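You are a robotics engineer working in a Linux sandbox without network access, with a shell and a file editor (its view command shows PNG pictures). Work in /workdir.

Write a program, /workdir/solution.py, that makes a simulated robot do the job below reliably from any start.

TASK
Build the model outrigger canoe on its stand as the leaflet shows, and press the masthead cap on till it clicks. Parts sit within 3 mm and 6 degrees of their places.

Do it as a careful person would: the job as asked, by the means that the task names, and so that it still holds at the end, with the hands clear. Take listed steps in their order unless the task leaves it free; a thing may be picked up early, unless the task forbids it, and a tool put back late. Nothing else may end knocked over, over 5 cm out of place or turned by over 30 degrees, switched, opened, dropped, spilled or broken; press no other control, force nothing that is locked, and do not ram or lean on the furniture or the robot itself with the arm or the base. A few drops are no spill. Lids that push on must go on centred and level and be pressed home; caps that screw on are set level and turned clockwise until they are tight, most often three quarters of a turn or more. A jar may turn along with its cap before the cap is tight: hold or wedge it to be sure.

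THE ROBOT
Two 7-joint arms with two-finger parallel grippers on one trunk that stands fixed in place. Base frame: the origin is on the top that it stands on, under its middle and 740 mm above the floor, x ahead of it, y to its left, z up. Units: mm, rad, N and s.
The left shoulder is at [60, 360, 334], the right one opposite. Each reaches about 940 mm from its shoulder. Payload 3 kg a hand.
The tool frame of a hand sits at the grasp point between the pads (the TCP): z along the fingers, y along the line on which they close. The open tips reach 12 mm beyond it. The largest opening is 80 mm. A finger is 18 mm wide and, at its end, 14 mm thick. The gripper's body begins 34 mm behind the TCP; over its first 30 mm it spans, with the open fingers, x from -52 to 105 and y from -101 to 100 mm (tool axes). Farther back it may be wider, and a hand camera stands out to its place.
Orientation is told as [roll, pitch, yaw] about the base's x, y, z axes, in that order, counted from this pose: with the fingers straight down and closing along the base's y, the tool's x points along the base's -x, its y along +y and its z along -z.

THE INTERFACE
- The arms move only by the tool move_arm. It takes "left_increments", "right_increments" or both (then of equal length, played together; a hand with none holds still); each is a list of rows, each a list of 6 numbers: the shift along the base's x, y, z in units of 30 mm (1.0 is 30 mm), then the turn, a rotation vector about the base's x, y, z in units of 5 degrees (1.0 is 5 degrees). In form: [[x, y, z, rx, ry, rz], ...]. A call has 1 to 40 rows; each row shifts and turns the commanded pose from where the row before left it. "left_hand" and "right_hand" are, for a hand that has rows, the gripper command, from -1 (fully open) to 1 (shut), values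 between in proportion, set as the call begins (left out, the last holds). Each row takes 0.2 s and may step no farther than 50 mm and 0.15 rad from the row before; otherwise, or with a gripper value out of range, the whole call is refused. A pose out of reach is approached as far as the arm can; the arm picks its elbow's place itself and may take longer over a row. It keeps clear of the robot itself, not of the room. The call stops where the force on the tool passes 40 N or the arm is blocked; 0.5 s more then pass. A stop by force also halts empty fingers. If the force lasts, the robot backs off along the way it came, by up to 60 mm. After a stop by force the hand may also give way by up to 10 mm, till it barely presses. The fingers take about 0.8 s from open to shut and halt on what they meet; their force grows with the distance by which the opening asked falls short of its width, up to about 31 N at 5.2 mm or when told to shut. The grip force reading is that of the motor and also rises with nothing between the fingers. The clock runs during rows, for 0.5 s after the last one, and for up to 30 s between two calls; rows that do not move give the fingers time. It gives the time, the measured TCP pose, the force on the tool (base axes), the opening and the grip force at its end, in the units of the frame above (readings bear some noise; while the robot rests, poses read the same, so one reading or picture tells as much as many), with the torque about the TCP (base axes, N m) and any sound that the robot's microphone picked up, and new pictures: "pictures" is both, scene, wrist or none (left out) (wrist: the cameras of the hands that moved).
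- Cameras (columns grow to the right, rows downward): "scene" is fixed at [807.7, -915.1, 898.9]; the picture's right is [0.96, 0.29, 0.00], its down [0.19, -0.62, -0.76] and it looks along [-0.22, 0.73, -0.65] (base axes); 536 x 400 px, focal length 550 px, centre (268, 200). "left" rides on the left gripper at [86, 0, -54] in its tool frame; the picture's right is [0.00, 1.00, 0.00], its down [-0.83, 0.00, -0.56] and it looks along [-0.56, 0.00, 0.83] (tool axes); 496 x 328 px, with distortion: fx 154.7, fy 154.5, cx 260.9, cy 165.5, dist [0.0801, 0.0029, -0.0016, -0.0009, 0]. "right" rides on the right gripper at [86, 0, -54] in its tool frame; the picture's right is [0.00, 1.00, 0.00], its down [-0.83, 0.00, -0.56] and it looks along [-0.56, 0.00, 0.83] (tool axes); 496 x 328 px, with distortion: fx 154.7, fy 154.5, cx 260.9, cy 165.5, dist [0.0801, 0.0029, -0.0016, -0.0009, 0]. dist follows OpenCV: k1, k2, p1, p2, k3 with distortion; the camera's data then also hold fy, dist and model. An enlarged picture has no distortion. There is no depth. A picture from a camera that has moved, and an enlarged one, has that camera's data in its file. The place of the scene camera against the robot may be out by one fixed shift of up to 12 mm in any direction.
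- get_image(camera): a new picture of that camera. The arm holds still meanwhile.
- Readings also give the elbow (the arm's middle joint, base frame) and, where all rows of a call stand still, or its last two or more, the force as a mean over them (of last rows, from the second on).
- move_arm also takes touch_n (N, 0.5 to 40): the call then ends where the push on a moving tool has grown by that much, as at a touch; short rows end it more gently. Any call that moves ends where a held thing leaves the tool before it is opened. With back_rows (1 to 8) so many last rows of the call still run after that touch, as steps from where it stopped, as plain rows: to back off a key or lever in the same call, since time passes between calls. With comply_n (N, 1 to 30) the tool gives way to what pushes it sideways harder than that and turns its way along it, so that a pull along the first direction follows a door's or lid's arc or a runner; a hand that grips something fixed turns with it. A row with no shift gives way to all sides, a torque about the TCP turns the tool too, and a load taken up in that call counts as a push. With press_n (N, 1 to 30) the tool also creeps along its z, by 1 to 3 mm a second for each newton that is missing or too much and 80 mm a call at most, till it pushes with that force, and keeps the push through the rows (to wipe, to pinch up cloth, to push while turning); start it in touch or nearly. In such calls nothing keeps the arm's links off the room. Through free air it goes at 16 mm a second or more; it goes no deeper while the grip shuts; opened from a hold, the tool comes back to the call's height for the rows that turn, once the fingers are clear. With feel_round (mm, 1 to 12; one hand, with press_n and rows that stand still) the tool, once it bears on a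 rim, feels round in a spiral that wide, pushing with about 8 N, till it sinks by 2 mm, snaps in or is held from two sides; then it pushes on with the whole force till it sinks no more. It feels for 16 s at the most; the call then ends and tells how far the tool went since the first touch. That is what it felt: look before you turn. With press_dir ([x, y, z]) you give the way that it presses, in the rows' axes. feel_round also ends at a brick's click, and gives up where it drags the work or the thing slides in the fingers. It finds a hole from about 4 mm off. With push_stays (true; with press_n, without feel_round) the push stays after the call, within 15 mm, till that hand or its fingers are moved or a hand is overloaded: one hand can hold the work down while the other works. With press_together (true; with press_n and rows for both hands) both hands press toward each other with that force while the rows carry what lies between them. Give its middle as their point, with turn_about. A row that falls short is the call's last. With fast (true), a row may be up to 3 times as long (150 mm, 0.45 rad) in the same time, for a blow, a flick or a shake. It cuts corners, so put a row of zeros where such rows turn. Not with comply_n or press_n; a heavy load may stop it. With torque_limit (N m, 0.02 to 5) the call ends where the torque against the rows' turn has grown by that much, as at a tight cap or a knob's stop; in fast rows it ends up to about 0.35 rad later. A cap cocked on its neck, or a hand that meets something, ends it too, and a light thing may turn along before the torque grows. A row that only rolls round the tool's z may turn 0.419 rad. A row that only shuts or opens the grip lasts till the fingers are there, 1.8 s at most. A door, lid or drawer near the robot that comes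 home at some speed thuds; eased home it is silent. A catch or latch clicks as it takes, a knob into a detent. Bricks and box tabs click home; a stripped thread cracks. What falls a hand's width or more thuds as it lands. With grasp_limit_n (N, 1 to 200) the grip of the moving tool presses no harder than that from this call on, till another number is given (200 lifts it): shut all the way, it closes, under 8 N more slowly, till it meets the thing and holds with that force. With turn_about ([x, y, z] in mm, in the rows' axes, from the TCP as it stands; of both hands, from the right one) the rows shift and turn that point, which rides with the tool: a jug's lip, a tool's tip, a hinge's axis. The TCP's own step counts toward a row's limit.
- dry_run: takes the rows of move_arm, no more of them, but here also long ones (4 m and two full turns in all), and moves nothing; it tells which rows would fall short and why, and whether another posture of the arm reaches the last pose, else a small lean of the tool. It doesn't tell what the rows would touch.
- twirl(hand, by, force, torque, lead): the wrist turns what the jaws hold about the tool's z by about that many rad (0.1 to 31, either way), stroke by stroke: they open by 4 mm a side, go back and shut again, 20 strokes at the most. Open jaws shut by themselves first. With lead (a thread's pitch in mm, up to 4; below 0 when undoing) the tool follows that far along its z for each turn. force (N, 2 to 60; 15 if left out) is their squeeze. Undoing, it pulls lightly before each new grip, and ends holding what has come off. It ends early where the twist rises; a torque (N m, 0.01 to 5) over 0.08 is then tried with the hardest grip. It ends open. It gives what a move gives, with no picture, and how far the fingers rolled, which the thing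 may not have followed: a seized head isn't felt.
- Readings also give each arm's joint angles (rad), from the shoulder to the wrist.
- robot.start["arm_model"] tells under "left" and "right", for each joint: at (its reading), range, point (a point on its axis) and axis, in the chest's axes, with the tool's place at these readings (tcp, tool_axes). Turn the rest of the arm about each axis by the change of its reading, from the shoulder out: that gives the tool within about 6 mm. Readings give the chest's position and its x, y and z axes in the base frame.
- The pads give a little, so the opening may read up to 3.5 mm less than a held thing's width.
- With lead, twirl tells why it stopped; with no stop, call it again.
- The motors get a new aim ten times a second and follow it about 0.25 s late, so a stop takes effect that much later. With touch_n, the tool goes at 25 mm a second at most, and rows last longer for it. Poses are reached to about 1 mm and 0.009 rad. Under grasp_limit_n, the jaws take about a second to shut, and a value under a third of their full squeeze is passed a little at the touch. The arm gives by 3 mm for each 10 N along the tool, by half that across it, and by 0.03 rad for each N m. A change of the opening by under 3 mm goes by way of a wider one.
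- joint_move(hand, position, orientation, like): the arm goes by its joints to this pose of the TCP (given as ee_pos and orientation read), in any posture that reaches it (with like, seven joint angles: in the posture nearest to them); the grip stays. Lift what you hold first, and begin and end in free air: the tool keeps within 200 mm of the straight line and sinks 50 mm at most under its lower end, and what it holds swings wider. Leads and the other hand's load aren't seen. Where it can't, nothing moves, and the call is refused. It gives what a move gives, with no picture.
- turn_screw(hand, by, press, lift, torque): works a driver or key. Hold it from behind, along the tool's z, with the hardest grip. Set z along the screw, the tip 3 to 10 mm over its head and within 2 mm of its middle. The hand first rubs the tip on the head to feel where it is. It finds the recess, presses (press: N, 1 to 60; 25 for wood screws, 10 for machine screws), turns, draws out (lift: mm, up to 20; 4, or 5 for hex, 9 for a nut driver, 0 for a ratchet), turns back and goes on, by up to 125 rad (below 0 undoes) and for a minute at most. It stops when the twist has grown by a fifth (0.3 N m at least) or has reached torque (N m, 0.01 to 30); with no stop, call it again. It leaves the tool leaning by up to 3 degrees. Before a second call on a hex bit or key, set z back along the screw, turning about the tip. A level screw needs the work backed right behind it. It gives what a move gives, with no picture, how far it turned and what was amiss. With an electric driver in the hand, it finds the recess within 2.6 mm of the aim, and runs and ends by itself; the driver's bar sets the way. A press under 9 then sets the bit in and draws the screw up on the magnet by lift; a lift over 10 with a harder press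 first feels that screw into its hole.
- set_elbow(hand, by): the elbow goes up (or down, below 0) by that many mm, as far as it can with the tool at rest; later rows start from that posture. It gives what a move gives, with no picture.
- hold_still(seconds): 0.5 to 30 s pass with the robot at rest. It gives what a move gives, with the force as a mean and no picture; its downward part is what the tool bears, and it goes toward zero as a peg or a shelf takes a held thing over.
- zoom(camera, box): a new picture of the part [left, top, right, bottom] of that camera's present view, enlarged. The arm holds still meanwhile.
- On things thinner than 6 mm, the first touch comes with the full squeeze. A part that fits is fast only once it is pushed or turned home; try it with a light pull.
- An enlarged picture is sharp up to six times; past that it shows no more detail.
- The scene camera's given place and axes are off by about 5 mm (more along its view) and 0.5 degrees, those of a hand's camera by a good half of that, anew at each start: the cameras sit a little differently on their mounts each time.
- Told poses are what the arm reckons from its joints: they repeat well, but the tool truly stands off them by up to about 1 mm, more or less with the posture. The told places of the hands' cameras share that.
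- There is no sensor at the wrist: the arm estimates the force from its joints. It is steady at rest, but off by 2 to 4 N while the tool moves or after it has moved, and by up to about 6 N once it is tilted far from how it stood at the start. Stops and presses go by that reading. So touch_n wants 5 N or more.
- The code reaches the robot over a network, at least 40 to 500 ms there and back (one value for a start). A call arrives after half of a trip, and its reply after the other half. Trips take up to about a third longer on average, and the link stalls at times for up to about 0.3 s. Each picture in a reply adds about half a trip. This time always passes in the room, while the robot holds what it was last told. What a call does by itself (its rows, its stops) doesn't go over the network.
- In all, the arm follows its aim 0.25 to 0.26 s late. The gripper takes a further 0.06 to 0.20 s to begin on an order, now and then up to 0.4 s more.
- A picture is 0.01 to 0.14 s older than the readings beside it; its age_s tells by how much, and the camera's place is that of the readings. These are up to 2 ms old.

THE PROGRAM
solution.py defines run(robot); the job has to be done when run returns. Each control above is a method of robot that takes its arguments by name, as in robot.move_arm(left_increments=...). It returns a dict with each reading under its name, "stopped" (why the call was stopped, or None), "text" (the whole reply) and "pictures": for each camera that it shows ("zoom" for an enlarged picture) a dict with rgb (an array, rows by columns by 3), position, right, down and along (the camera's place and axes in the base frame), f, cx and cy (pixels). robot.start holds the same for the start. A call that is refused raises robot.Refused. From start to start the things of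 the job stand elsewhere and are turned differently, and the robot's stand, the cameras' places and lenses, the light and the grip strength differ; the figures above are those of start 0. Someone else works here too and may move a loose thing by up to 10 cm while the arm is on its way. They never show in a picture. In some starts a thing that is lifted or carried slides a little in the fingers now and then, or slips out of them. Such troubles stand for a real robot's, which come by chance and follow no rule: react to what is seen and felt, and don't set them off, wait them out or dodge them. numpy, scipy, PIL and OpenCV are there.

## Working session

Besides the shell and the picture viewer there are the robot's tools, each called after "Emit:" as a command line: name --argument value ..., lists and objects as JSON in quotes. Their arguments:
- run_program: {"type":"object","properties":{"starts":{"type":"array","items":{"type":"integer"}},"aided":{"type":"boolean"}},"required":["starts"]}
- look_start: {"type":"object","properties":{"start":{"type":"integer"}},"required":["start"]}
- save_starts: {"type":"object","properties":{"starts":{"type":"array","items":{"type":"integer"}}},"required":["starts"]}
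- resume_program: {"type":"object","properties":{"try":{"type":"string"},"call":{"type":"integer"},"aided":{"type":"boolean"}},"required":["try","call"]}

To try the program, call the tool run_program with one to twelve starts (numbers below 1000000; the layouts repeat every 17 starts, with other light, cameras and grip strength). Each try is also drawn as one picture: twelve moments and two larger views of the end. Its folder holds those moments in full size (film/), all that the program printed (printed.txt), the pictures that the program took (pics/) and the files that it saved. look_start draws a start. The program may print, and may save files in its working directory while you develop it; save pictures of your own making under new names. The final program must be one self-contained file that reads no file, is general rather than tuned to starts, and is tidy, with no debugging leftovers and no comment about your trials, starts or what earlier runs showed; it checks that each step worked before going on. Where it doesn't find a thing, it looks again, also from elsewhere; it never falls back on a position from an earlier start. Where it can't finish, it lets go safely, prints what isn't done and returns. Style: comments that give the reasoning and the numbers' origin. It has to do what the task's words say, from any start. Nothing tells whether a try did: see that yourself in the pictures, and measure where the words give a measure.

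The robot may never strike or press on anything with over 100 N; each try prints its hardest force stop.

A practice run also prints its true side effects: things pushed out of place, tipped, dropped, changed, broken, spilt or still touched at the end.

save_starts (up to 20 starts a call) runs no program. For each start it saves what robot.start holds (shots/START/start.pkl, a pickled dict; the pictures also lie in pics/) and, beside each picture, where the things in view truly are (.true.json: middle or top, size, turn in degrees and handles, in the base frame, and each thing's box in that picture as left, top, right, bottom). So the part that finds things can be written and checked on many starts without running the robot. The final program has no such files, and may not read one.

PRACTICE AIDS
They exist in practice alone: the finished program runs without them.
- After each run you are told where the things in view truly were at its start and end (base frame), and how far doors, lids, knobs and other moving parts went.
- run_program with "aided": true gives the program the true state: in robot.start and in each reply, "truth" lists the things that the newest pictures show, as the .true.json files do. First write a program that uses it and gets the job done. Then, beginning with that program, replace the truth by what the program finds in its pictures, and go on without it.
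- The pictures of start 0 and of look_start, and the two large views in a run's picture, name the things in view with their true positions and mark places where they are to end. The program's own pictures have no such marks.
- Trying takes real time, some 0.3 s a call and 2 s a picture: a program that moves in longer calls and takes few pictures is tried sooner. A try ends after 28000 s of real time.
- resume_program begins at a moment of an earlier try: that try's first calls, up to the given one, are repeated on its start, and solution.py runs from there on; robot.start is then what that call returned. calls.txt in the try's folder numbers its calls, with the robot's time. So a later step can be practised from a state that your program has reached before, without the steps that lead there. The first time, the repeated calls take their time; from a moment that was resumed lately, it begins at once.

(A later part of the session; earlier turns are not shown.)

```bash
cd /workdir; cat src/65_carry.py; cat src/45_chain.py
```

```text
# ----------------------------------------------------------------------------------------------
# Handling one part.
# ----------------------------------------------------------------------------------------------

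TOUCH = 12.0        # N; the arm's force reading is off by up to 6 N, and this harms no part
HOVER = 14.0        # mm between a carried part and whatever it is to go on or into


class Carry:
    """One part, from the moment the hand comes for it until the hand has let go."""

    def __init__(self, bench, part, plan):
        self.bench, self.part, self.plan, self.arm = bench, part, plan, plan.arm
        self.held = None        # the part's pose in the tool frame, while it is between the pads
        self.gap = None         # the opening that the fingers shut to

    def relief(self):
        return Relief(self.bench.others(self.part))

    def check(self, stopped=None):
        """Follows the part after a move, and passes on why that move was stopped."""
        arm, part = self.arm, self.part
        if stopped:
            arm.settle()
        part.pose = arm.tool @ self.held
        if arm.gap < self.gap - 2:
            fall = -max(0, self.relief().room(apply(part.pose, part.shape.skin(160)[0]), 0)) * Z
            part.pose, part.is_measured, self.held = shifted(part.pose, fall), False, None
            if arm.gap > 1.5:       # the fingers have caught it by a thinner place
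                arm.move(line(arm.aim, shifted(arm.aim, fall), 3), touch_n=TOUCH / 2)
            arm.open(self.plan.width)
            raise Dropped(f"the {part.name} has slipped out of the fingers")
        return stopped

    def move_to(self, tool, step, **options):
        return self.check(self.arm.move(line(self.arm.aim, tool, step), **options))

    def grip(self):
        arm, part, plan, bench = self.arm, self.part, self.plan, self.bench
        part.pose = plan.origin
        part.misses.append(part.pose @ plan.grip)       # till it has been lifted
        if not bench.go(arm, backed(part.pose @ plan.grip), plan.pick_gap):
            raise Trouble(f"there is no way to the {part.name}")
        view = arm.look(around(part.corners, 6))
        fit = Fit([part], [view], bench.others(), slack(part.shape, 1))
        log("ready", fit.score, fit.count, fit.change)
        has_moved = fit.score < GLIMPSED or np.abs(fit.change[:3]).max() > 4
        fit.undo()
        dump("ready", part, [view], bench)
        if has_moved:
            raise Trouble(f"the {part.name} is no longer where it was")
        Fit([part], part.views + [view], bench.others(), slack(part.shape, 1), search=False)
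        part.pose = part.kind.twin_of(part.pose, plan.origin)
        grasp = part.pose @ plan.grip
        stopped = arm.ease_to(grasp, -20 * grasp[:3, 2], touch_n=TOUCH)
        if stopped and np.linalg.norm(difference(grasp, arm.tool)[:3]) > 2:
            log("met", difference(grasp, arm.tool), np.array(arm.reply[arm.side+"_force"]))
            arm.move(line(arm.aim, backed(arm.aim), 5))
            raise Trouble(f"the fingers met something on their way to the {part.name}")
        arm.move([arm.aim] * 4, gap=0)
        log("gripped", arm.gap, plan.width, difference(grasp, arm.tool), np.array(arm.reply[arm.side+"_force"]))
        self.gap = arm.gap
        if not -3.5 < self.gap - plan.width < 2:    # the pads give by up to 3.5 mm
            arm.open(plan.pick_gap)
            raise Trouble(f"the fingers shut to {self.gap:.0f} mm on the {part.name}")
        # The pads centre and square the part; along them it stays as it lay.
        off = difference(grasp, arm.tool) * (1, 0, 1, 0, 1, 0)
        self.held = inverse(plan.grip @ pose(off[:3], turn(off[3:])))

    def lift(self):
        if self.move_to(shifted(self.arm.aim, self.part.kind.lift * Z), 4):
            raise Trouble(f"the {self.part.name} does not come free")
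        self.part.misses, self.part.was_lifted = [], True
        self.look_at_part()

    def look_at_part(self):
        """Measures how the part sits in the hand: it may have slid or swung between the pads."""
        arm, part = self.arm, self.part
        arm.settle()
        self.check()
        if self.held[0, :3] @ unit(part.kind.blind) > 0.5:      # end on, it shows too few edges
            return
        views = [arm.look(around(part.corners, 5))]
        if part.kind in (MAST, SAIL):       # their keys are small beside the whole
            views.append(arm.look(around(apply(part.pose, part.kind.keys), 25)))
        fits = []
        # A slide along the line of sight hardly shows, so the longer one is the better it has to fit.
        for mm, handicap in ((1, 0), (1, 0.03), (4, 0.1), (9, 0.12)):
            spread = (mm, 0.4, mm, 0.7, 2.5 * mm, 0.7 * np.sqrt(mm))
            fit = Fit([part], views, self.bench.others(), spread, arm.tool @ pose(PAD_MIDDLE * Z),
                      search=handicap > 0)
            if mm == 1 or fit.score > SEEN:
                fits.append((fit.score - handicap, fit.count, part.pose))
            if not handicap or fit.score - handicap > fits[0][0]: log("in hand", mm, fit.score, fit.count, fit.change, arm.gap)
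            fit.undo()
            if fit.score > CERTAIN:
                break
        score, count, where = max(fits, key=lambda fit: fit[0])
        dump("hand", part, views, self.bench)
        if score >= GLIMPSED:
            part.pose, self.held = where, inverse(arm.tool) @ where
        elif count > 25:        # with fewer points in sight, a poor score tells nothing
            raise Trouble(f"the {part.name} does not sit squarely between the pads")

    def tool_for(self, goal):
        """The tool pose that brings the part to goal, turned as it was planned."""
        return self.part.kind.twin_of(goal, self.plan.goal) @ inverse(self.held)

    def travel(self, *legs):
        stopped = self.check(self.arm.move(with_pauses(*legs)))
        if stopped:
            raise Trouble(f"carrying the {self.part.name} was stopped: {stopped}")

    def cross_to(self, tool):
        """Goes all the way to a pose but for the legs that lead down to it, and gives those."""
        way = self.arm.way_to(tool, self.relief(), laden_skin(self.part.shape, self.held))
        if way is None:
            raise Trouble(f"there is no way to carry the {self.part.name}")
        self.travel(*way.up, way.across)
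        return way.down

    def bring_over(self, goal, height):
        """Carries the part to a height over goal, and makes sure that the hand has room there."""
        self.cross_to(shifted(self.tool_for(goal), height * Z))
        self.look_at_part()
        tool = self.tool_for(goal)
        hand = np.vstack([finger_skin(self.plan.width), PALM_SKIN])
        if self.relief().room(apply(tool, hand), 0) < -1.5:
            raise Trouble(f"the {self.part.name} has slid so far that the hand would not fit")
        if self.move_to(shifted(tool, height * Z), 10):
            raise Trouble(f"the {self.part.name} met something on its way down")

    def set_down(self, tool):
        """Lowers the part to where it should bear, and 1 mm more for the error in that."""
        under_tips = self.relief().room(apply(tool, finger_skin(self.plan.width)), FINGER_MARGIN)
        if not self.check(self.arm.ease_to(shifted(tool, 8 * Z), 8 * Z, touch_n=TOUCH)):
            self.move_to(shifted(self.arm.aim, -(8 + np.clip(under_tips, -1, 1)) * Z), 1.5, touch_n=TOUCH)
        self.let_go()

    def put_back(self):
        tool = self.plan.origin @ inverse(self.held)
        if np.linalg.norm((tool - self.arm.tool)[:2, 3]) > 3:
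            self.travel(*self.cross_to(shifted(tool, 30 * Z)))
            self.check(self.arm.ease_to(shifted(tool, 22 * Z), 8 * Z, touch_n=TOUCH))
        self.set_down(tool)

    def put_down(self):
        lowest = self.part.corners[:, 2].min()
        self.move_to(shifted(self.arm.aim, -lowest * Z), 3, touch_n=TOUCH / 2)
        self.let_go()

    def let_go(self):
        """Takes the push off first, lest the hand spring down as the fingers open."""
        arm = self.arm
        self.move_to(shifted(arm.aim, max(0, (arm.tool - arm.aim)[2, 3] - 1) * Z), 3)
        arm.open(self.plan.width + LEAST_PLAY)
        self.held = None
        arm.move(line(arm.aim, backed(arm.aim), 5), gap=self.plan.put_gap)


# ----------------------------------------------------------------------------------------------
# The arm's joints, to foresee its posture, and ways through the air.
# ----------------------------------------------------------------------------------------------

DOWN = np.diag([-1.0, 1.0, -1.0])       # the tool's axes at orientation zero
APPROACH = 30.0                         # mm along the fingers by which the hand comes and leaves

# The lower half of a ball of radius 1, with points close enough that no mast fits between them.
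DOME = np.array([(x, y, -np.sqrt(max(0, 1 - x * x - y * y))) for x in np.linspace(-1, 1, 7)
                 for y in np.linspace(-1, 1, 7) if x * x + y * y < 1.01])


class Chain:
    # In rad. At a joint's limit the arm would swing its elbow far out; at the elbow's it just stops.
    LIMIT_MARGINS = np.array([0.12, 0.12, 0.12, 0.02, 0.12, 0.12, 0.12])

    def __init__(self, model, chest, caution):
        self.zero, self.caution = np.array(model["at"]), caution
        self.limits = np.transpose(model["range"]) + caution * np.outer((1, -1), self.LIMIT_MARGINS)
        self.points, self.axes = apply(chest, model["point"]), unit(model["axis"]) @ chest[:3, :3].T
        axes = Rotation.from_matrix(np.transpose(model["tool_axes"])).as_matrix()
        self.tool = chest @ pose(model["tcp"], axes)
        # Off to its own side, and higher than anything on the table.
        x, y, _ = self.points[0]
        self.parking = pose((x + 330, y + np.copysign(70, y), 370), DOWN)

    def forward(self, joints):
        """The tool's pose, and a point on each joint's axis with its direction."""
        turns = Rotation.from_rotvec(self.axes * (joints - self.zero)[:, None]).as_matrix()
        rotation, shift, points, axes = np.eye(3), np.zeros(3), [], []
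        for point, axis, turned in zip(self.points, self.axes, turns):
            points.append(rotation @ point + shift)
            axes.append(rotation @ axis)
            rotation = rotation @ turned
            shift = points[-1] - rotation @ point
        return pose(shift, rotation) @ self.tool, np.array(points), np.array(axes)

    def follow(self, joints, target):
        """The joints after a short step, and whether it gets there. They move the least they can."""
        for _ in range(8):
            tool, points, axes = self.forward(joints)
            error = np.r_[(target - tool)[:3, 3] / 300,
                          np.radians(turn_of(target[:3, :3] @ tool[:3, :3].T))]
            if np.linalg.norm(error) < 0.003:
                return joints, True
            slope = np.vstack([np.cross(axes, tool[:3, 3] - points).T / 300, axes.T])
            joints = joints + slope.T @ np.linalg.solve(slope @ slope.T + 0.004 * np.eye(6), error)
        return joints, False

    def spare(self, joints):
        """How far the joint that is nearest to its limit can still go, less the margin."""
        return np.minimum(joints - self.limits[0], self.limits[1] - joints).min()

    def is_clear(self, joints, relief):
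        """Whether the links keep their margins. They are taken as rows of balls, sized from pictures."""
        tool, points, axes = self.forward(joints)
        # The other hand is parked in the mirrored place, and each spans up to 120 mm from its axis.
        apart = apply(tool, [-40 * Z, -150 * Z])[:, :2] - self.parking[:2, 3] * (1, -1)
        if np.linalg.norm(apart, axis=1).min() < 2 * 120 + TRAVEL_MARGIN:
            return False
        elbow, wrist = points[3], points[4]
        back = axes[4] * np.sign(axes[4] @ (elbow - wrist))
        swaying = [(points[1], elbow, 70), (wrist + 384 * back, wrist + 190 * back, 58),
                   (wrist + 150 * back, wrist, 56),
                   (wrist + 150 * back + 70 * axes[5], wrist + 80 * axes[5], 50)]
        in_line = [(*apply(tool, [-140 * Z, -250 * Z]), 47)]     # with the tool, whatever the posture
        return all(relief.room(np.vstack([centre + radius * DOME for a, b, radius in links
                                          for centre in np.linspace(a, b, 4)]),
                               round(self.caution * margin)) >= 0
                   for links, margin in ((swaying, LINK_MARGIN), (in_line, TRAVEL_MARGIN)))

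    def trace(self, joints, path, relief, least=None):
        """The joints at the end of a path, or None if the arm cannot safely follow it."""
        if least is None:       # a joint that is within its margin already has to get out of it
            least = min(0.0, self.spare(joints) - 0.02)
        for tool in path:
            joints, arrives = self.follow(joints, tool)
            if not arrives or self.spare(joints) < least or not self.is_clear(joints, relief):
                return None
        return joints

    def can_end(self, joints, path, relief):
        """A quick test of the last pose of a path alone."""
        for tool in path[4::4]:
            joints, _ = self.follow(joints, tool)
        return self.trace(joints, path[-1:], relief, 0.0) is not None


def line(a, b, step=30.0, turn_step=8.0):
    """Poses in even steps from a (left out) to b."""
    off = difference(a, b)
    count = int(np.ceil(max(np.linalg.norm(off[:3]) / step, np.linalg.norm(off[3:]) / turn_step, 1)))
    return [a @ pose(off[:3] * share, turn(off[3:] * share))
            for share in np.arange(1, count + 1) / count]


def backed(tool, by=APPROACH):
    return tool @ pose(-by * Z)


def yaw_and_lean(tool):
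    lean = swing(-Z, tool[:3, 2])
    level = lean.T @ tool[:3, :3] @ DOWN
    return turn_of(level)[2], turn_of(lean) @ level


def crossings(a, b):
    """For each way round of turning, level paths from a to over b: turning evenly, late and early."""
    (yaw, lean), (yaw_b, lean_b) = yaw_and_lean(a), yaw_and_lean(b)
    short, way = (yaw_b - yaw + 180) % 360 - 180, (b - a)[:3, 3] * (1, 1, 0)

    def path(spin, begin, end):
        turning = abs(spin) + np.linalg.norm(lean_b - lean)
        rows = int(max(np.linalg.norm(way) / 24, turning / 8 / (end - begin)))
        shares = np.linspace(0, 1, rows + 2)[:, None]
        turned = np.clip((shares - begin) / (end - begin), 0, 1)
        axes = turn((yaw + turned * spin) * Z) @ turn(lean + turned * (lean_b - lean)) @ DOWN
        return list(map(pose, a[:3, 3] + shares * way, axes))

    return [[path(spin, *timing) for timing in ((0, 1), (0.5, 1), (0, 0.5))]
            for spin in (short, short - np.copysign(360, short))]


def exits(chain, tool, relief, skin):
    """The poses from which the way straight up may begin, for a hand that is at tool.

    Low down within 330 mm of its shoulder, the arm may not fold enough to rise, and has to slant out."""
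    yield tool
    outward = (tool[:3, 3] - chain.points[0]) * (1, 1, 0)
    if np.linalg.norm(outward) < 330 and tool[2, 3] < 90:
        for yaw in (0, 35, -35, 70, -70):
            far = shifted(tool, 140 * turn(yaw * Z) @ unit(outward) + 45 * Z)
            if relief.room(apply(np.array(line(tool, far, 12)), skin), 2 * PALM_MARGIN).min() >= 0:
                yield far


# The legs that lead out and up, the level path, the legs that lead down and in, and the last joints.
Way = collections.namedtuple("Way", "up across down joints")


def route(chain, joints, a, b, relief, skin):
    """A way from a to b that goes no higher than skin (tool frame) needs in order to pass, or None."""
    # Someone may have moved a loose part into the way. An empty hand passes over all of them, a
    # load only over the small ones: it is kept low, so that it has less far to fall.
    floor = 80 if skin is HAND_SKIN else 38
    for start, end in itertools.product(exits(chain, a, relief, skin), exits(chain, b, relief, skin)):
        leaving, coming = [line(a, start, 20)] * (start is not a), [line(end, b, 20)] * (end is not b)
        options = []
        for paths in crossings(start, end):
            legs = leaving + [paths[0], line(paths[0][-1], end)] + coming
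            if not chain.can_end(joints, sum(legs, []), relief):
                continue
            for path in paths:
                points = apply(np.array(path), skin)
                needs = np.maximum(-relief.room(points, TRAVEL_MARGIN), floor - points[..., 2].min(1))
                needs[-1] = max(needs[-1], (end - start)[2, 3])
                # It climbs by 36 mm a row at most, two rows ahead of the need, and never sinks.
                rows = np.arange(len(path))
                rises = (needs - 36 * np.maximum(0, rows - rows[:, None] - 2)).max(1).clip(0)
                # The links may need more height than the hand does. A row counts as 2 mm of height.
                options += [(rises[-1] + more + 2 * len(path), rises + more, path) for more in (0, 70)]
        for _, rises, path in sorted(options, key=lambda option: option[0]):
            across = [shifted(tool, rise * Z) for tool, rise in zip(path, rises)]
            up = leaving + [line(start, across[0], 25)] * bool(rises[0] > 0)
            down = [line(across[-1], end, 20)] + coming
            arrival = chain.trace(joints, sum(up + [across] + down, [])[1::2] + [b], relief)
            if arrival is not None:
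                return Way(up, across[1:], down, arrival)
    return None
```

```bash
cd /workdir; cat src/50_arm.py; cat src/55_plan.py; ls runs/029_start272010 runs/029_start425015; head -c 600 runs/029_start272010/calls.txt
```

```text
# ----------------------------------------------------------------------------------------------
# One arm with its hand and camera.
# ----------------------------------------------------------------------------------------------

class Trouble(Exception):
    """Something did not go as planned; the message says what was seen or felt."""


class Dropped(Trouble):
    """A part has fallen, and may have knocked others."""


@contextlib.contextmanager
def reported():
    """Prints any trouble and goes on."""
    try:
        yield
    except Trouble as trouble:
        print(trouble)
        log("TROUBLE", trouble)


def with_pauses(*legs):
    """The arm lags by a row and a half, so it waits for two at the end of each leg."""
    return [tool for leg in legs for tool in leg + leg[-1:] * 2]


class Arm:
    OPEN = 80.0

    def __init__(self, robot, side, sounds):
        self.robot, self.side = robot, side
        self.sounds = sounds                # all that the microphone has picked up, word by word
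        start = robot.start
        chest = pose(start["chest position"], np.transpose(start["chest axes"]))
        # The full margins are given up, step by step, only where there is no way with them.
        self.chains = [Chain(start["arm_model"][side], chest, caution) for caution in (1, 0.6, 0.3)]
        self.shoulder, self.parking = self.chains[0].points[0], self.chains[0].parking
        self.outward = np.sign(self.shoulder[1])
        self.read(start)
        self.aim = self.tool                # rows count from the last aim, not from the tool
        self.lens = start["pictures"][side]
        self.mount = inverse(self.tool) @ told_pose(self.lens)
        self.grey = None                    # the board's colour in this camera
        self.station = None                 # stands for the present pose once the arm is at rest
        self.unreached = []                 # the tool poses at which it has failed to arrive
        self.is_parked = False

    def listen(self, reply):
        self.sounds += re.findall(r"\w+", str(reply.get("heard") or ""))
        log_reply(reply)
        return reply

    def read(self, reply):
        self.reply = self.listen(reply)
        axes = Rotation.from_euler("xyz", reply[self.side + "_orientation"]).as_matrix() @ DOWN
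        self.tool = pose(reply[self.side + "_ee_pos"], axes)
        self.joints = np.array(reply[self.side + "_joint angles"])
        self.gap = reply[self.side + "_finger_gap"]

    def call(self, control, **arguments):
        try:
            self.read(control(**arguments))
        except self.robot.Refused as refusal:
            raise Trouble(f"the {self.side} arm refused: {refusal}") from refusal

    def move(self, path, gap=None, **options):
        """Goes through the poses of path, one a row. Gives why it was stopped, or None."""
        self.station, self.is_parked = None, False
        if gap is not None:
            options[self.side + "_hand"] = float(np.clip(1 - 2 * gap / self.OPEN, -1, 1))
        for first in range(0, len(path), 40):
            aims = [self.aim, *path[first:first + 40]]
            rows = [np.r_[(b - a)[:3, 3] / 30, turn_of(b[:3, :3] @ a[:3, :3].T) / 5].tolist()
                    for a, b in zip(aims, aims[1:])]
            self.call(self.robot.move_arm, **{self.side + "_increments": rows}, **options)
            if self.reply["stopped"] or "press_n" in options:   # either one shifts the robot's aim
                self.aim = self.tool
                return self.reply["stopped"]
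            self.aim = aims[-1]
            # A miss this large is more than the arm gives under any push here: a row has fallen short.
            mm, degrees = np.linalg.norm(difference(self.aim, self.tool).reshape(2, 3), axis=1)
            if mm > 15 or degrees > 6:
                self.aim = self.tool
                return f"short by {mm:.0f} mm and {degrees:.0f} degrees"
        return None

    def failures_near(self, tool):
        """How often the arm has failed to arrive at a pose much like this one."""
        return sum(np.linalg.norm((tool - other)[:3, 3]) < 80 and turn_between(tool, other) < 45
                   for other in self.unreached)

    def way_to(self, target, relief, skin, chains=None):
        ways = (route(chain, self.joints, self.aim, target, relief, skin) for chain in chains or self.chains)
        return next(filter(None, ways), None)

    def travel(self, *legs, gap=None):
        """Moves through free air."""
        stopped = self.move(with_pauses(*legs), gap)
        if stopped:
            raise Trouble(f"the {self.side} arm did not arrive: {stopped}")

    def ease_to(self, target, start, **options):
        """Comes to target in stages, from start mm (a vector) beside it.

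        Friction leaves the tool up to 2.5 mm off its aim, and by much the same as long as it keeps
        going one way. So each stage aims off by what the stage before it missed."""
        lead = np.eye(4)
        for share in (1, 0.6, 0.3, 0):
            path = line(self.aim, shifted(target, share * start) @ lead, 5)
            stopped = self.move(path + path[-1:], **options)
            if stopped:
                return stopped
            lead = inverse(self.tool) @ self.aim
        log("  eased", (self.tool - target)[:3, 3], difference(target, self.tool)[3:], (self.aim - self.tool)[:3, 3])
        return None

    def open(self, gap):
        for _ in range(3):      # a stop halts the fingers too
            if not self.move([self.aim] * 3, gap):
                break

    def settle(self):
        """The arm creeps on for a second or so after a move; pictures need it at rest."""
        for _ in range(0 if self.station else 5):
            before = self.tool
            self.read(self.robot.hold_still(seconds=0.5))
            if np.abs(difference(before, self.tool)).max() < 0.25:
                break
        self.station = self.station or object()

    def rise(self, height):
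        """Goes straight up to a height, or as far toward it as the arm reaches."""
        if self.aim[2, 3] < height:
            with contextlib.suppress(Trouble):
                self.travel(line(self.aim, shifted(self.aim, (height - self.aim[2, 3]) * Z)))

    def straighten(self):
        """Undoes the twist that the upper arm and forearm gather from move to move."""
        like = self.joints * (0, 1, 0, 1, 0, 1, 0)
        self.call(self.robot.joint_move, hand=self.side, position=self.parking[:3, 3].tolist(),
                  orientation=[0, 0, 0], like=like.tolist())
        self.aim, self.station, self.is_parked = self.parking, None, True

    def look(self, points=None, load=None):
        """A picture that is enlarged as far as it can be with these points in it."""
        self.settle()
        where = self.tool @ self.mount
        size = np.array(self.lens["rgb"].shape[1::-1], float)
        low, span = np.zeros(2), size
        if points is not None:
            local = apply(inverse(where), points)
            slopes = np.clip(local[:, :2] / np.maximum(local[:, 2:], 1), -2, 2)
            slopes *= 1 + self.lens.get("dist", [0])[0] * (slopes ** 2).sum(1, keepdims=True)
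            pixels = np.clip(slopes * self.lens["f"] + (self.lens["cx"], self.lens["cy"]), 0, size)
            span = size * np.clip((np.ptp(pixels, axis=0) / size).max(), 1 / 6, 1)
            low = np.clip((pixels.min(0) + pixels.max(0) - span) / 2, 0, size - span)
        corners = np.r_[low, low + span].round().tolist()
        reply = self.listen(self.robot.zoom(camera=self.side, box=corners))
        hand = [Thing("fingers", fingers_shape(round(self.gap)), self.tool)]
        if load:
            hand.append(Thing(load.name, load.shape, load.pose))
        return View(reply["pictures"]["zoom"], where, self.grey, hand, self.station)


def around(points, margin):
    """The points, each moved by margin along and against every axis."""
    return (np.reshape(points, (-1, 1, 3)) + margin * np.vstack([np.eye(3), -np.eye(3)])).reshape(-1, 3)


# ----------------------------------------------------------------------------------------------
# Choosing a grip that suits both where a part lies and where it has to go.
# ----------------------------------------------------------------------------------------------

# How much wider than a part the fingers open, the room that they then keep beside them, the cost.
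PLAYS = [(16.0, 4, 0.0), (10.0, 3, 0.25), (7.0, 2, 0.6), (6.0, 1, 1.2)]
LEAST_PLAY = PLAYS[-1][0]
AWKWARD = 3.0       # the cost of a grip with two or three drawbacks at once


class End:
    """One end of a carry: what each grip costs with the part in each of some poses."""

    def __init__(self, arm, kind, poses, relief):
        self.kind, self.poses, self.relief = kind, poses, relief
        grips, widths, _ = kind.grips
        self.costs = np.full((len(poses), len(grips)), np.inf)
        self.gaps = {}
        # A first sieve: the corners of the fingertips and of the plug box, the camera and the palm.
        palm = np.vstack([box(*PALM_BOXES[k]) for k in range(3)])
        for costs, where in zip(self.costs, poses):
            tools = where @ grips
            lean = angle(tools[:, :3, 2], -Z)
            # The last joint is in mid range with the camera turned 45 degrees off the shoulder.
            easy = turn(-45 * arm.outward * Z) @ unit((arm.shoulder - where[:3, 3]) * (1, 1, 0))
            for width in np.unique(widths):
                k = np.flatnonzero((widths == width) & (lean < 92))
                k = k[relief.room(apply(tools[k], palm), PALM_MARGIN) >= 0]
                tips = np.vstack([box(*spans) for spans in finger_boxes(width + LEAST_PLAY)[::3]])
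                k = k[relief.room(apply(tools[k], tips), FINGER_MARGIN) >= 0]
                costs[k] = lean[k] / 120 + (lean[k] / 70) ** 2 + angle(tools[k, :3, 0], easy) / 500

    def tool(self, which, grip):
        return self.poses[which] @ self.kind.grips[0][grip]

    def examine(self, which, grip):
        """Tries the whole hand there, once, and raises the cost if it is cramped or does not fit."""
        if (which, grip) in self.gaps:
            return False
        tool, width = self.tool(which, grip), self.kind.grips[1][grip]
        way = np.array([backed(tool, by) for by in (0, 8, 18, APPROACH)])
        palm = apply(way[::3], PALM_SKIN)
        gap, cost = None, np.inf
        if self.relief.room(palm, PALM_MARGIN).min() >= 0:
            for play, beside, cramped in PLAYS:
                room = min(self.relief.room(apply(way, finger_skin(g)), margin).min() + margin
                           for g, margin in ((width, FINGER_MARGIN), (width + play, beside)))
                if room >= FINGER_MARGIN:
                    gap = width + play
                    cost = (cramped + 0.2 * max(0, 2 * FINGER_MARGIN - room)
                            + 0.4 * (self.relief.room(palm, 2 * PALM_MARGIN).min() < 0))
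                    break
        self.gaps[which, grip] = gap
        self.costs[which, grip] += cost
        return True

    def rule_out(self, which, grip):
        """If the arm cannot take up one grip, it cannot take up those that are nearly the same."""
        for costs, where in zip(self.costs, self.poses):
            tool, k = inverse(where) @ self.tool(which, grip), np.flatnonzero(np.isfinite(costs))
            grips = self.kind.grips[0][k]
            is_near = np.linalg.norm((grips - tool)[:, :3, 3], axis=1) < 25
            costs[k[is_near & (turn_between(grips, tool) < 5)]] = np.inf


@functools.lru_cache(maxsize=None)
def fouls(kind, grip):
    """Whether anything but the pads would touch the part, in the grip or on the way there."""
    tool, width = kind.grips[0][grip], kind.grips[1][grip]
    return any(kind.shape.touches(apply(backed(tool, by), finger_skin(width + 2)), 0.5)
               or kind.shape.touches(apply(backed(tool, by), PALM_SKIN), PALM_MARGIN)
               for by in (0, 15, APPROACH))


def laden_skin(shape, held):
    """The outside of the hand together with a shape that it holds (tool frame)."""
    return np.vstack([HAND_SKIN, apply(held, np.vstack([shape.skin(400)[0], shape.corners]))])


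class Plan:
    """The cheapest way for an arm to carry a part to one of some goals; found tells if there is any."""

    def __init__(self, arm, chain, part, goals, others):
        kind, relief, all_around = part.kind, Relief(others), Relief(others + [part])
        grips, widths, costs = kind.grips
        pick = End(arm, kind, kind.squared(part.pose) @ kind.twins, relief)
        for tool in part.misses:        # what has failed once is tried again only as a last resort
            pick.costs += 1.5 * (turn_between(pick.poses[:, None] @ grips, tool) < 25)
        put = End(arm, kind, goals, relief)
        live = np.flatnonzero(np.isfinite(pick.costs.min(0) + put.costs.min(0)))
        # Where it makes no other difference, the part is turned as little as it can be.
        turning = turn_between(pick.poses[:, None], put.poses) / 400
        self.arm, self.found, routes = arm, False, 0
        while len(live) and routes < 250 and not self.found:
            totals = costs[live] + pick.costs[:, live].min(0) + put.costs[:, live].min(0)
            grip, self.cost = live[totals.argmin()], totals.min()
            live = live[np.isfinite(totals)]
            pairs = pick.costs[:, None, grip] + put.costs[:, grip] + turning
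            a, b = np.unravel_index(pairs.argmin(), pairs.shape)
            if not len(live) or fouls(kind, grip):
                live = live[live != grip]
                continue
            if pick.examine(a, grip) or put.examine(b, grip):
                continue
            routes += 1
            grasp, release = pick.tool(a, grip), put.tool(b, grip)
            coming = route(chain, arm.joints, arm.aim, backed(grasp), all_around, HAND_SKIN)
            lifted = shifted(grasp, kind.lift * Z)
            joints = coming and chain.trace(coming.joints, [grasp, lifted], relief)
            if joints is None or arm.failures_near(grasp) > 1:
                pick.rule_out(a, grip)
                continue
            laden = laden_skin(kind.shape, inverse(grips[grip]))
            going = route(chain, joints, lifted, release, relief, laden)
            if not going or chain.trace(going.joints, [backed(release)], relief) is None:
                put.rule_out(b, grip)
                continue
            self.found, self.grip, self.width = True, grips[grip], widths[grip]
            self.origin, self.goal, self.goal_index = pick.poses[a], put.poses[b], b
            self.pick_gap, self.put_gap = pick.gaps[a, grip], put.gaps[b, grip]
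            log("plan", arm.side, part.name, "cost", self.cost, "grip", self.grip[:3, 3], self.width, self.pick_gap, self.put_gap, yaw_and_lean(grasp), yaw_and_lean(release), "high", going.across[-1][2, 3], "caution", chain.caution, "legs", len(coming.down), len(going.up), "tries", routes, len(pick.gaps))


runs/029_start272010:
calls.txt
film
film.png
pics
printed.txt
solution.py

runs/029_start425015:
calls.txt
film
film.png
pics
printed.txt
solution.py
1 1.5 s move_arm
2 4.0 s move_arm
3 5.1 s joint_move
4 6.6 s move_arm
5 9.8 s move_arm
6 10.8 s joint_move
7 12.2 s move_arm
8 13.4 s hold_still
9 13.6 s zoom
10 15.1 s move_arm
11 16.3 s hold_still
12 16.5 s zoom
13 19.9 s move_arm
14 20.9 s joint_move
15 22.8 s move_arm
16 23.8 s joint_move
17 28.6 s move_arm
18 30.5 s move_arm
19 31.7 s hold_still
20 31.9 s zoom
21 34.9 s move_arm
22 36.1 s hold_still
23 36.4 s zoom
24 39.4 s move_arm
25 40.6 s hold_still
26 40.8 s zoom
27 43.8 s move_arm
28 45.0 s hold_still
29 45.2 s zoom
30 47.5 s move_arm
31 48.7 s hold_still
32 49.0 s zoom
33 55.3 s mo
```

```bash
cd /workdir; sed -n 30,110p runs/029_start272010/calls.txt | paste - - - -; ls runs/029_start272010/pics | head -60 | paste - - - - - -; cat dev/sheet.py; echo; grep -n zoom runs/029_start425015/calls.txt | wc -l; wc -l runs/029_start425015/calls.txt
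```

```text
30 47.5 s move_arm	31 48.7 s hold_still	32 49.0 s zoom	33 55.3 s move_arm
34 57.5 s joint_move	35 61.9 s move_arm	36 63.8 s move_arm	37 65.0 s hold_still
38 65.2 s zoom	39 68.2 s move_arm	40 69.5 s hold_still	41 69.7 s zoom
42 72.7 s move_arm	43 74.0 s hold_still	44 74.2 s zoom	45 77.3 s move_arm
46 78.5 s hold_still	47 78.8 s zoom	48 81.0 s move_arm	49 82.2 s hold_still
50 82.4 s zoom	51 88.4 s move_arm	52 90.5 s joint_move	53 91.8 s hold_still
54 93.0 s hold_still	55 93.2 s zoom	56 93.5 s zoom	57 94.0 s zoom
58 94.3 s zoom	59 95.7 s hold_still	60 95.9 s zoom	61 96.2 s zoom
62 96.6 s zoom	63 96.9 s zoom	64 99.7 s zoom	65 100.0 s zoom
66 137.4 s move_arm	67 138.6 s hold_still	68 138.8 s zoom	69 140.5 s move_arm
70 145.1 s move_arm	71 146.3 s hold_still	72 146.5 s zoom	73 153.3 s move_arm
74 156.0 s move_arm	75 157.2 s hold_still	76 158.4 s hold_still	77 158.7 s zoom
78 160.3 s move_arm	79 161.6 s move_arm	80 162.9 s move_arm	81 164.2 s move_arm
82 166.0 s move_arm	83 168.1 s move_arm	84 169.3 s hold_still	85 169.6 s zoom
86 174.2 s move_arm	87 175.4 s hold_still	88 176.7 s hold_still	89 178.2 s move_arm
90 182.3 s move_arm	91 183.5 s hold_still	92 183.7 s zoom	93 192.7 s move_arm
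94 193.9 s hold_still	95 194.1 s zoom	96 200.7 s move_arm	97 201.9 s hold_still
98 202.2 s zoom	99 211.1 s move_arm	100 213.3 s joint_move	101 214.6 s hold_still
102 215.8 s hold_still	103 216.0 s zoom	104 216.4 s zoom	105 216.7 s zoom
106 217.1 s zoom	107 217.4 s zoom	108 217.7 s zoom	109 218.0 s zoom
110 218.3 s zoom			
000_left.json	000_left.png	000_right.json	000_right.png	000_scene.json	000_scene.png
011_zoom.json	011_zoom.png	015_zoom.json	015_zoom.png	025_zoom.json	025_zoom.png
029_zoom.json	029_zoom.png	033_zoom.json	033_zoom.png	036_zoom.json	036_zoom.png
040_zoom.json	040_zoom.png	048_zoom.json	048_zoom.png	052_zoom.json	052_zoom.png
056_zoom.json	056_zoom.png	059_zoom.json	059_zoom.png	063_zoom.json	063_zoom.png
069_zoom.json	069_zoom.png	070_zoom.json	070_zoom.png	072_zoom.json	072_zoom.png
073_zoom.json	073_zoom.png	075_zoom.json	075_zoom.png	076_zoom.json	076_zoom.png
077_zoom.json	077_zoom.png	078_zoom.json	078_zoom.png	079_zoom.json	079_zoom.png
081_zoom.json	081_zoom.png	085_zoom.json	085_zoom.png	090_zoom.json	090_zoom.png
096_zoom.json	096_zoom.png	1000_zoom.json	1000_zoom.png	1001_zoom.json	1001_zoom.png
import cv2,glob,sys,numpy as np
run,a,b=sys.argv[1],int(sys.argv[2]),int(sys.argv[3]); W=int(sys.argv[4]) if len(sys.argv)>4 else 6
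num=lambda f:int(f.split('/')[-1].split('_')[0])
fs=sorted([f for f in glob.glob(f'/workdir/runs/{run}/pics/*.png') if a<=num(f)<=b],key=num)[:W*4]
w=1500//W
ims=[cv2.putText(cv2.resize(cv2.imread(f),(w,w*2//3),interpolation=cv2.INTER_AREA),str(num(f)),(3,12),0,.4,(255,255,255)) for f in fs]
while len(ims)%W: ims.append(ims[0]*0)
cv2.imwrite('/workdir/pics/a.png',np.vstack([np.hstack(ims[i:i+W]) for i in range(0,len(ims),W)]))

479
929 runs/029_start425015/calls.txt
```

View /workdir/runs/029_start425015/film.png

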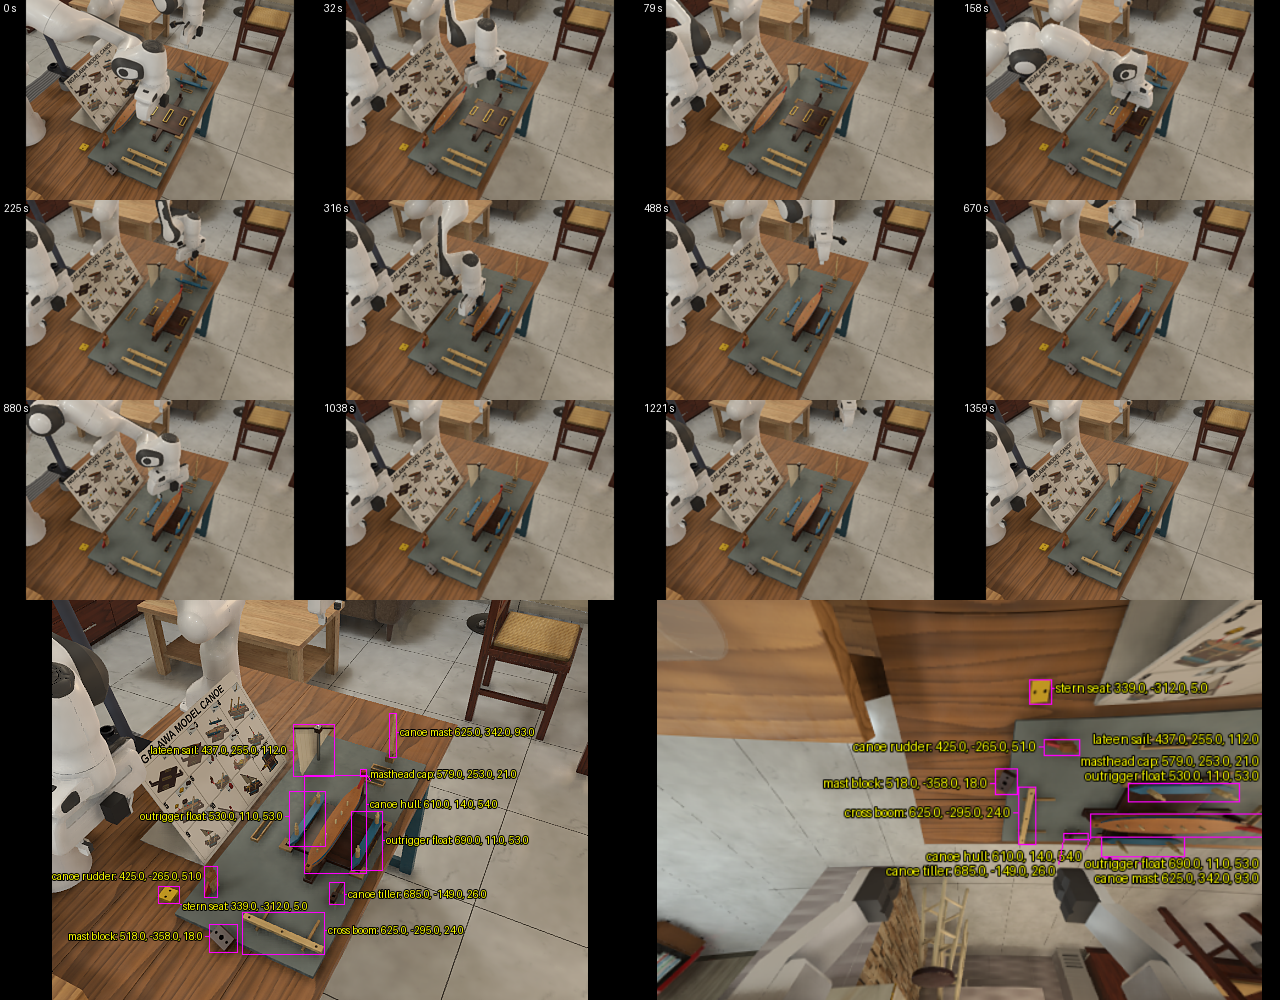

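```bash
cd /workdir; cat src/60_bench.py
```

```text
# ----------------------------------------------------------------------------------------------
# The bench: both arms, and where everything is.
# ----------------------------------------------------------------------------------------------

FLAT = np.array([1, 1, 0.01, 0.01, 0.01, 0.25])     # spread of a big thing that lies flat, per mm

# Scores. Fits to the thing itself reach 0.75 to 0.98, fits to other edges about 0.2 to 0.5.
GLIMPSED, SEEN, CERTAIN = 0.5, 0.65, 0.88


class Bench:
    def __init__(self, robot):
        self.sounds = []
        self.arms = [Arm(robot, side, self.sounds) for side in ("left", "right")]
        self.board, self.stand = Thing("board", BOARD), Thing("stand", STAND)
        self.leaflet = Thing("leaflet", LEAFLET)
        # Big parts come first: once they are known, their paints no longer mislead.
        self.parts = [Part(kind) for kind in (SAIL, HULL, FLOAT, FLOAT, MAST, BOOM, BOOM, RUDDER,
                                              BLOCK, TILLER, SEAT, CAP)]

    def others(self, *left_out):
        return [thing for thing in (self.board, self.stand, self.leaflet, *self.parts)
                if thing.pose is not None and thing not in left_out]

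    def by_nearness(self, point):
        return sorted(self.arms, key=lambda arm: np.linalg.norm(arm.shoulder - point)
                      - 60 * (not arm.is_parked))

    # Moving about. While one arm is out, the other is parked.

    def go(self, arm, target, gap=Arm.OPEN, chains=None):
        way = arm.way_to(target, Relief(self.others()), HAND_SKIN, chains)
        if way is None:
            return False
        for other in self.arms:
            if other is not arm and target is not arm.parking:
                self.park(other)
        arm.unreached.append(target)        # till it is there
        if way.up:
            arm.travel(*way.up)
        arm.travel(way.across, *way.down, gap=gap)
        arm.unreached.pop()
        return True

    def venture(self, arm, vantage, chains=None):
        """Goes to a vantage, unless it is much like one that has turned out to be out of reach."""
        if not arm.failures_near(vantage):
            with reported():
                return self.go(arm, vantage, chains=chains)
        return False

    def park(self, arm):
        if not arm.is_parked:
            if not self.go(arm, arm.parking):
                arm.rise(arm.parking[2, 3])
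            arm.straighten()

    def park_both(self):
        for arm in self.arms:
            self.park(arm)

    # The first look round.

    def find_stand(self):
        """Finds the board with the stand on it: from the parking places, else from farther out too."""
        views = []
        bare = [[(x, y, BOARD_TOP) for x in range(-150, 151, 10)]
                for y in range(-340, 341, 10) if abs(y) > 110]
        for ahead, inward, yaw in ((0, 0, 0), (150, 150, -30), (100, 50, -90)):
            for arm in self.arms:
                lookout = pose(arm.parking[:3, 3] + (ahead, -inward * arm.outward, 0),
                               turn(yaw * arm.outward * Z) @ DOWN)
                arm.travel(line(arm.aim, lookout))
                views.append(arm.look())
            self.board.pose = find_board(views)
            self.stand.pose = self.board.pose @ STAND_ON_BOARD
            for arm, view in zip(self.arms, views[-2:]):
                colours, inside = from_above(view, view.rgb, apply(self.board.pose, bare))
                arm.grey = view.grey = np.median(colours[inside] if inside.any() else view.rgb[0], 0)
            fit = Fit([self.board, self.stand], views[-2:], [], 8 * FLAT)
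            log("board", fit.score, fit.count, self.board.pose[:3, 3])
            # The more views the colours were matched in, the less is asked of the edges.
            if fit.score > GLIMPSED - 0.03 * (len(views) - 2):
                return
        raise Trouble("the board with the stand is nowhere to be seen")

    def survey(self):
        for arm in self.arms:
            arm.rise(arm.parking[2, 3])
            arm.travel(line(arm.aim, arm.parking), gap=Arm.OPEN)
            arm.straighten()
        self.find_stand()
        views, fronts = [], []
        for arm in self.arms:
            self.park_both()
            views += self.calibrate(arm)
            arm.rise(340)       # it ends facing the leaflet, which is 265 mm high
            fronts.append(arm.look())
        Fit([self.board], views, [self.stand], 0.5 * FLAT, search=False)
        views = views + self.overview()
        for kind in dict.fromkeys(part.kind for part in self.parts):
            for part, home in zip([p for p in self.parts if p.kind is kind], kind.homes):
                evidence = Evidence(views, self.others(part))
                part.is_measured = choose(part, [self.board.pose @ home], evidence, 1.5) > SEEN
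                if not part.is_measured:
                    part.pose = None
        self.find_leaflet(fronts + [arm.look() for arm in self.arms])
        self.guess_missing(views)

    def overview(self):
        self.park_both()
        return [view for arm in self.arms for view in self.tiles(arm)]

    def take_stock(self, parts):
        """Looks whether some parts still lie where they did, since others may have moved them."""
        views = self.overview()
        for part in filter(lambda part: part.pose is not None, parts):
            # A worth of zero means hidden; well below that, other colours show in its place.
            worth = Evidence(views, self.others(part)).worth(part.shape, part.pose[None])[0]
            log("stock", part.name, worth)
            if worth < -0.05:
                part.pose, part.is_measured = None, False
        self.guess_missing(views)

    def tiles(self, arm):
        """Four pictures of the arm's half of the board and of the table round it."""
        return [arm.look(self.board.pose[:3, 3] + box(x, np.multiply(y, arm.outward), 0))
                for x in ((-330, -50), (-80, 200)) for y in ((-20, 290), (250, 560))]

    def find_leaflet(self, views):
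        """It stands just behind the board, on the robot's side, and faces it."""
        found = []
        for x, y in itertools.product((-190, -220), range(-90, 91, 30)):
            self.leaflet.pose = self.board.pose @ pose((x, y, 0))
            for mm in (12, 4):
                fit = Fit([self.leaflet], views, self.others(), mm * FLAT)
            found.append((fit.score, self.leaflet.pose))
        _, self.leaflet.pose = max(found, key=lambda match: match[0])
        log("leaflet", self.leaflet.middle, turn_of(self.leaflet.pose[:3, :3]), sorted(f[0] for f in found))
        dump("leaflet", self.leaflet, views, self)

    def calibrate(self, arm):
        """Finds how the camera truly sits on its hand, from four views of the stand.

        The stand lies level at a known height, which gives the camera's height and tilt; turning
        the hand gives its offset, and shifting the hand gives its turn."""
        views, tools, fits = [], [], []
        # 235 mm keeps the fingertips over the sail, wherever that may be.
        for height, yaw in itertools.product((235, 275), (30, -30, -90, -150)):
            if len(views) == 4 and len(fits) >= 3:      # else it looks again from higher up
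                break
            axes = turn(yaw * arm.outward * Z) @ DOWN
            tool = pose(self.stand.pose[:3, 3] * (1, 1, 0) + 30 * axes[:, 0] + height * Z, axes)
            if not views:
                arm.travel(line(arm.aim, shifted(tool, 100 * Z)))
            arm.travel(line(arm.aim, tool))
            views.append(arm.look(around(self.stand.corners, 15)))
            tools.append(arm.tool)
            both = [self.stand, self.board]
            Fit(both, views[-1:], [], (6, 6, 4, 0.4, 0.4, 1.5), self.stand.pose)
            fit = Fit(both[:1], views[-1:], both, (3, 3, 3, 1, 1, 1), self.stand.pose, search=False)
            if fit.score > 0.5:
                fits.append((arm.tool, inverse(views[-1].pose) @ self.stand.pose,
                             fit.covariance + np.diag([Fit.ARM_ERROR] * 3 + [0.06] * 3) ** 2))
        if len(fits) < 3:
            raise Trouble(f"the {arm.side} camera does not make out the stand")
        level = upright((*self.stand.pose[:2, 3], STAND_ON_BOARD[2, 3]),
                        turn_of(self.stand.pose[:3, :3])[2])

        def unpack(x):
            return arm.mount @ pose(x[:3], turn(x[3:6])), level @ upright((*x[6:8], 0), x[8])

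        def misses(x):
            mount, stand = unpack(x)
            return np.concatenate([x[:6] / (3, 3, 6, 0.4, 0.4, 0.4)] + [
                np.linalg.solve(np.linalg.cholesky(covariance), difference(tool @ mount @ seen, stand))
                for tool, seen, covariance in fits])

        x = least_squares(misses, np.zeros(9), loss="soft_l1").x
        arm.mount, self.stand.pose = unpack(x)
        log("mount", x, self.stand.pose[:3, 3], len(fits))
        self.board.pose = self.stand.pose @ inverse(STAND_ON_BOARD)
        for view, tool in zip(views, tools):
            view.pose = tool @ arm.mount
        return views

    # Looking for one part.

    def leads(self, part, views):
        """Poses near which the views suggest the part, the likeliest first."""
        evidence, relief = Evidence(views, self.others(part)), Relief(self.others(part))
        leads, middle, reach = [], self.board.pose[:2, 3] - (80, 0), (340, 550)     # the table's top
        for spot in evidence.spots(part.kind, relief, middle, reach, 5):
            worth, where = ways_to_lie(part.kind, spot, evidence)[0]
            if worth > 0.05 and (np.abs(apply(where, part.shape.middle)[:2] - middle) < reach).all():
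                # Wood in shade has the colours of some parts, but not their edges.
                leads.append((worth * choose(Part(part.kind), [where], evidence, 3), where))
        log("leads", part.name, [(worth, apply(where, part.shape.middle)) for worth, where in leads])
        return [where for _, where in sorted(leads, key=lambda lead: -lead[0])]

    def guess_missing(self, views):
        """A first idea of where the loose parts are, so that the arms keep clear of them."""
        for part in self.parts:
            if part.pose is None:
                part.pose = next(iter(self.leads(part, views)), None)

    def vantages(self, arm, thing):
        """Tool poses from which the camera sees a thing, the best first."""
        relief, others = Relief(self.others()), self.others(thing)
        points, normals, _ = thing.shape.skin(160)
        points, normals = apply(thing.pose, points), normals @ thing.pose[:3, :3].T
        options = []
        for yaw, far in itertools.product(range(0, 360, 30), (0, 50, 120, 200)):
            axes = turn(yaw * Z) @ DOWN
            # 25 degrees off plumb is well clear of the fingers, which begin at 50.
            distance = far + 140 + thing.shape.radius / 2
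            eye = thing.middle + distance * (turn(25 * axes[:, 1]).T @ Z)
            tool = pose(eye - axes @ arm.mount[:3, 3], axes)
            if relief.room(apply(tool, HAND_SKIN), 2 * TRAVEL_MARGIN) > 0:
                sights = (points - eye)[((points - eye) * normals).sum(1) < 0]
                fingers = Thing("fingers", fingers_shape(Arm.OPEN), tool)
                hidden = cast(others + [fingers], eye, unit(sights))[0] < np.linalg.norm(sights, axis=1) - 3
                turning = angle(axes[:, 0], arm.aim[:3, 0])
                options.append((3 * hidden.mean() + far / 150 + turning / 300, tool))
        return [tool for _, tool in sorted(options, key=lambda option: option[0])]

    def go_round(self, thing):
        """Takes a camera to two sides of a thing, at least 75 degrees apart; gives the arm at each."""
        arm, first = self.by_nearness(thing.middle)[0], None
        for _ in range(2):
            for chain, tool in itertools.product(arm.chains, self.vantages(arm, thing)):
                if (first is None or angle(tool[:3, 0], first) > 75) and self.venture(arm, tool, [chain]):
                    first = tool[:3, 0]
                    yield arm
                    break

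    def other_guesses(self, part, evidence):
        """Sets of poses for a part that is not as last seen: swung round, lying flat or leaning."""
        spot = next(evidence.spots(part.kind, Relief(evidence.known), part.middle[:2], (25, 25), 1))
        if part.kind is SAIL:       # on its post or on the mast
            swung = pose(part.pose[:3, 3]) @ ROUND @ pose(rotation=part.pose[:3, :3])
            yield [swung[evidence.worth(part.shape, swung).argmax()]], 5
        for may_lean in (False, True):
            matches = ways_to_lie(part.kind, spot, evidence, may_lean)[:10]
            yield [where for worth, where in matches if worth > max(0.0, matches[0][0] - 0.2)], 3
        # A fit may have stuck where it suits only one of the views.
        for shakes in np.random.default_rng(0).normal(size=(2, 10, 6)):
            yield list(strewn(part.shape, part.pose, shakes * np.repeat((part.shape.radius / 9, 9), 3))), 5

    def make_out(self, part):
        """Fits a part to its close views, and gives the score."""
        evidence = Evidence(part.views, self.others(part))
        score, further = choose(part, [part.pose], evidence, 2), self.other_guesses(part, evidence)
        for guesses, mm in further if score < CERTAIN else []:
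            choose(part, [part.pose] + guesses, evidence, mm)
            score = choose(part, [part.pose], evidence, 1.5)
            if score >= CERTAIN:
                break
        if part.kind is MAST:       # its shaft looks the same either way round
            score = choose(part, part.pose @ turns_about(X, centre=67.5 * Z), evidence, 1.5)
        return score

    def inspect(self, part):
        """Looks closely at where a part is thought to be. Tells whether it is there."""
        before = part.pose
        for _ in range(2):
            aimed_at = part.middle
            part.views = [arm.look(around(part.corners, 22)) for arm in self.go_round(part)]
            score = self.make_out(part) if part.views else 0
            log("inspect", part.name, score, part.middle, part.pose[:3, 2], turn_of(part.pose[:3, :3]))
            dump("inspect", part, part.views, self)
            # If it lies well off the aim, the pictures may have cut some of it off.
            if score < GLIMPSED or np.linalg.norm(part.middle - aimed_at) < 15:
                break
        part.is_measured = score >= SEEN
        if not part.is_measured:
            part.pose = before
        return part.is_measured

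    def sweeps(self, last_seen):
        """Sets of pictures in which to look for a part: from here, from afar, then from all round."""
        for arm in self.arms:
            if not arm.is_parked and last_seen is not None:
                arm.rise(240)
                yield [arm.look(around(last_seen, 150) * (1, 1, 0))]
        yield self.overview()
        for arm in self.arms:
            for x, y, yaw in ((60, 100, -150), (60, 400, -150), (-60, 200, 70)):
                place = self.board.pose[:3, 3] + (x, y * arm.outward, 330)
                if self.venture(arm, pose(place, turn(yaw * arm.outward * Z) @ DOWN)):
                    yield self.tiles(arm)

    def locate(self, part):
        """Makes sure where a part is now, searching farther and farther if it has moved."""
        last_seen = None if part.pose is None else part.middle
        if last_seen is not None and self.inspect(part):
            return
        tried = []
        for views in self.sweeps(last_seen):
            for lead in self.leads(part, views)[:3]:
                part.pose, part.is_measured = lead, False
                if sum(np.linalg.norm(part.middle - other) < 12 for other in tried) < 2:
                    tried.append(part.middle)
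                    if self.inspect(part):
                        return
        part.pose = None
        raise Trouble(f"the {part.name} is nowhere to be seen")
```

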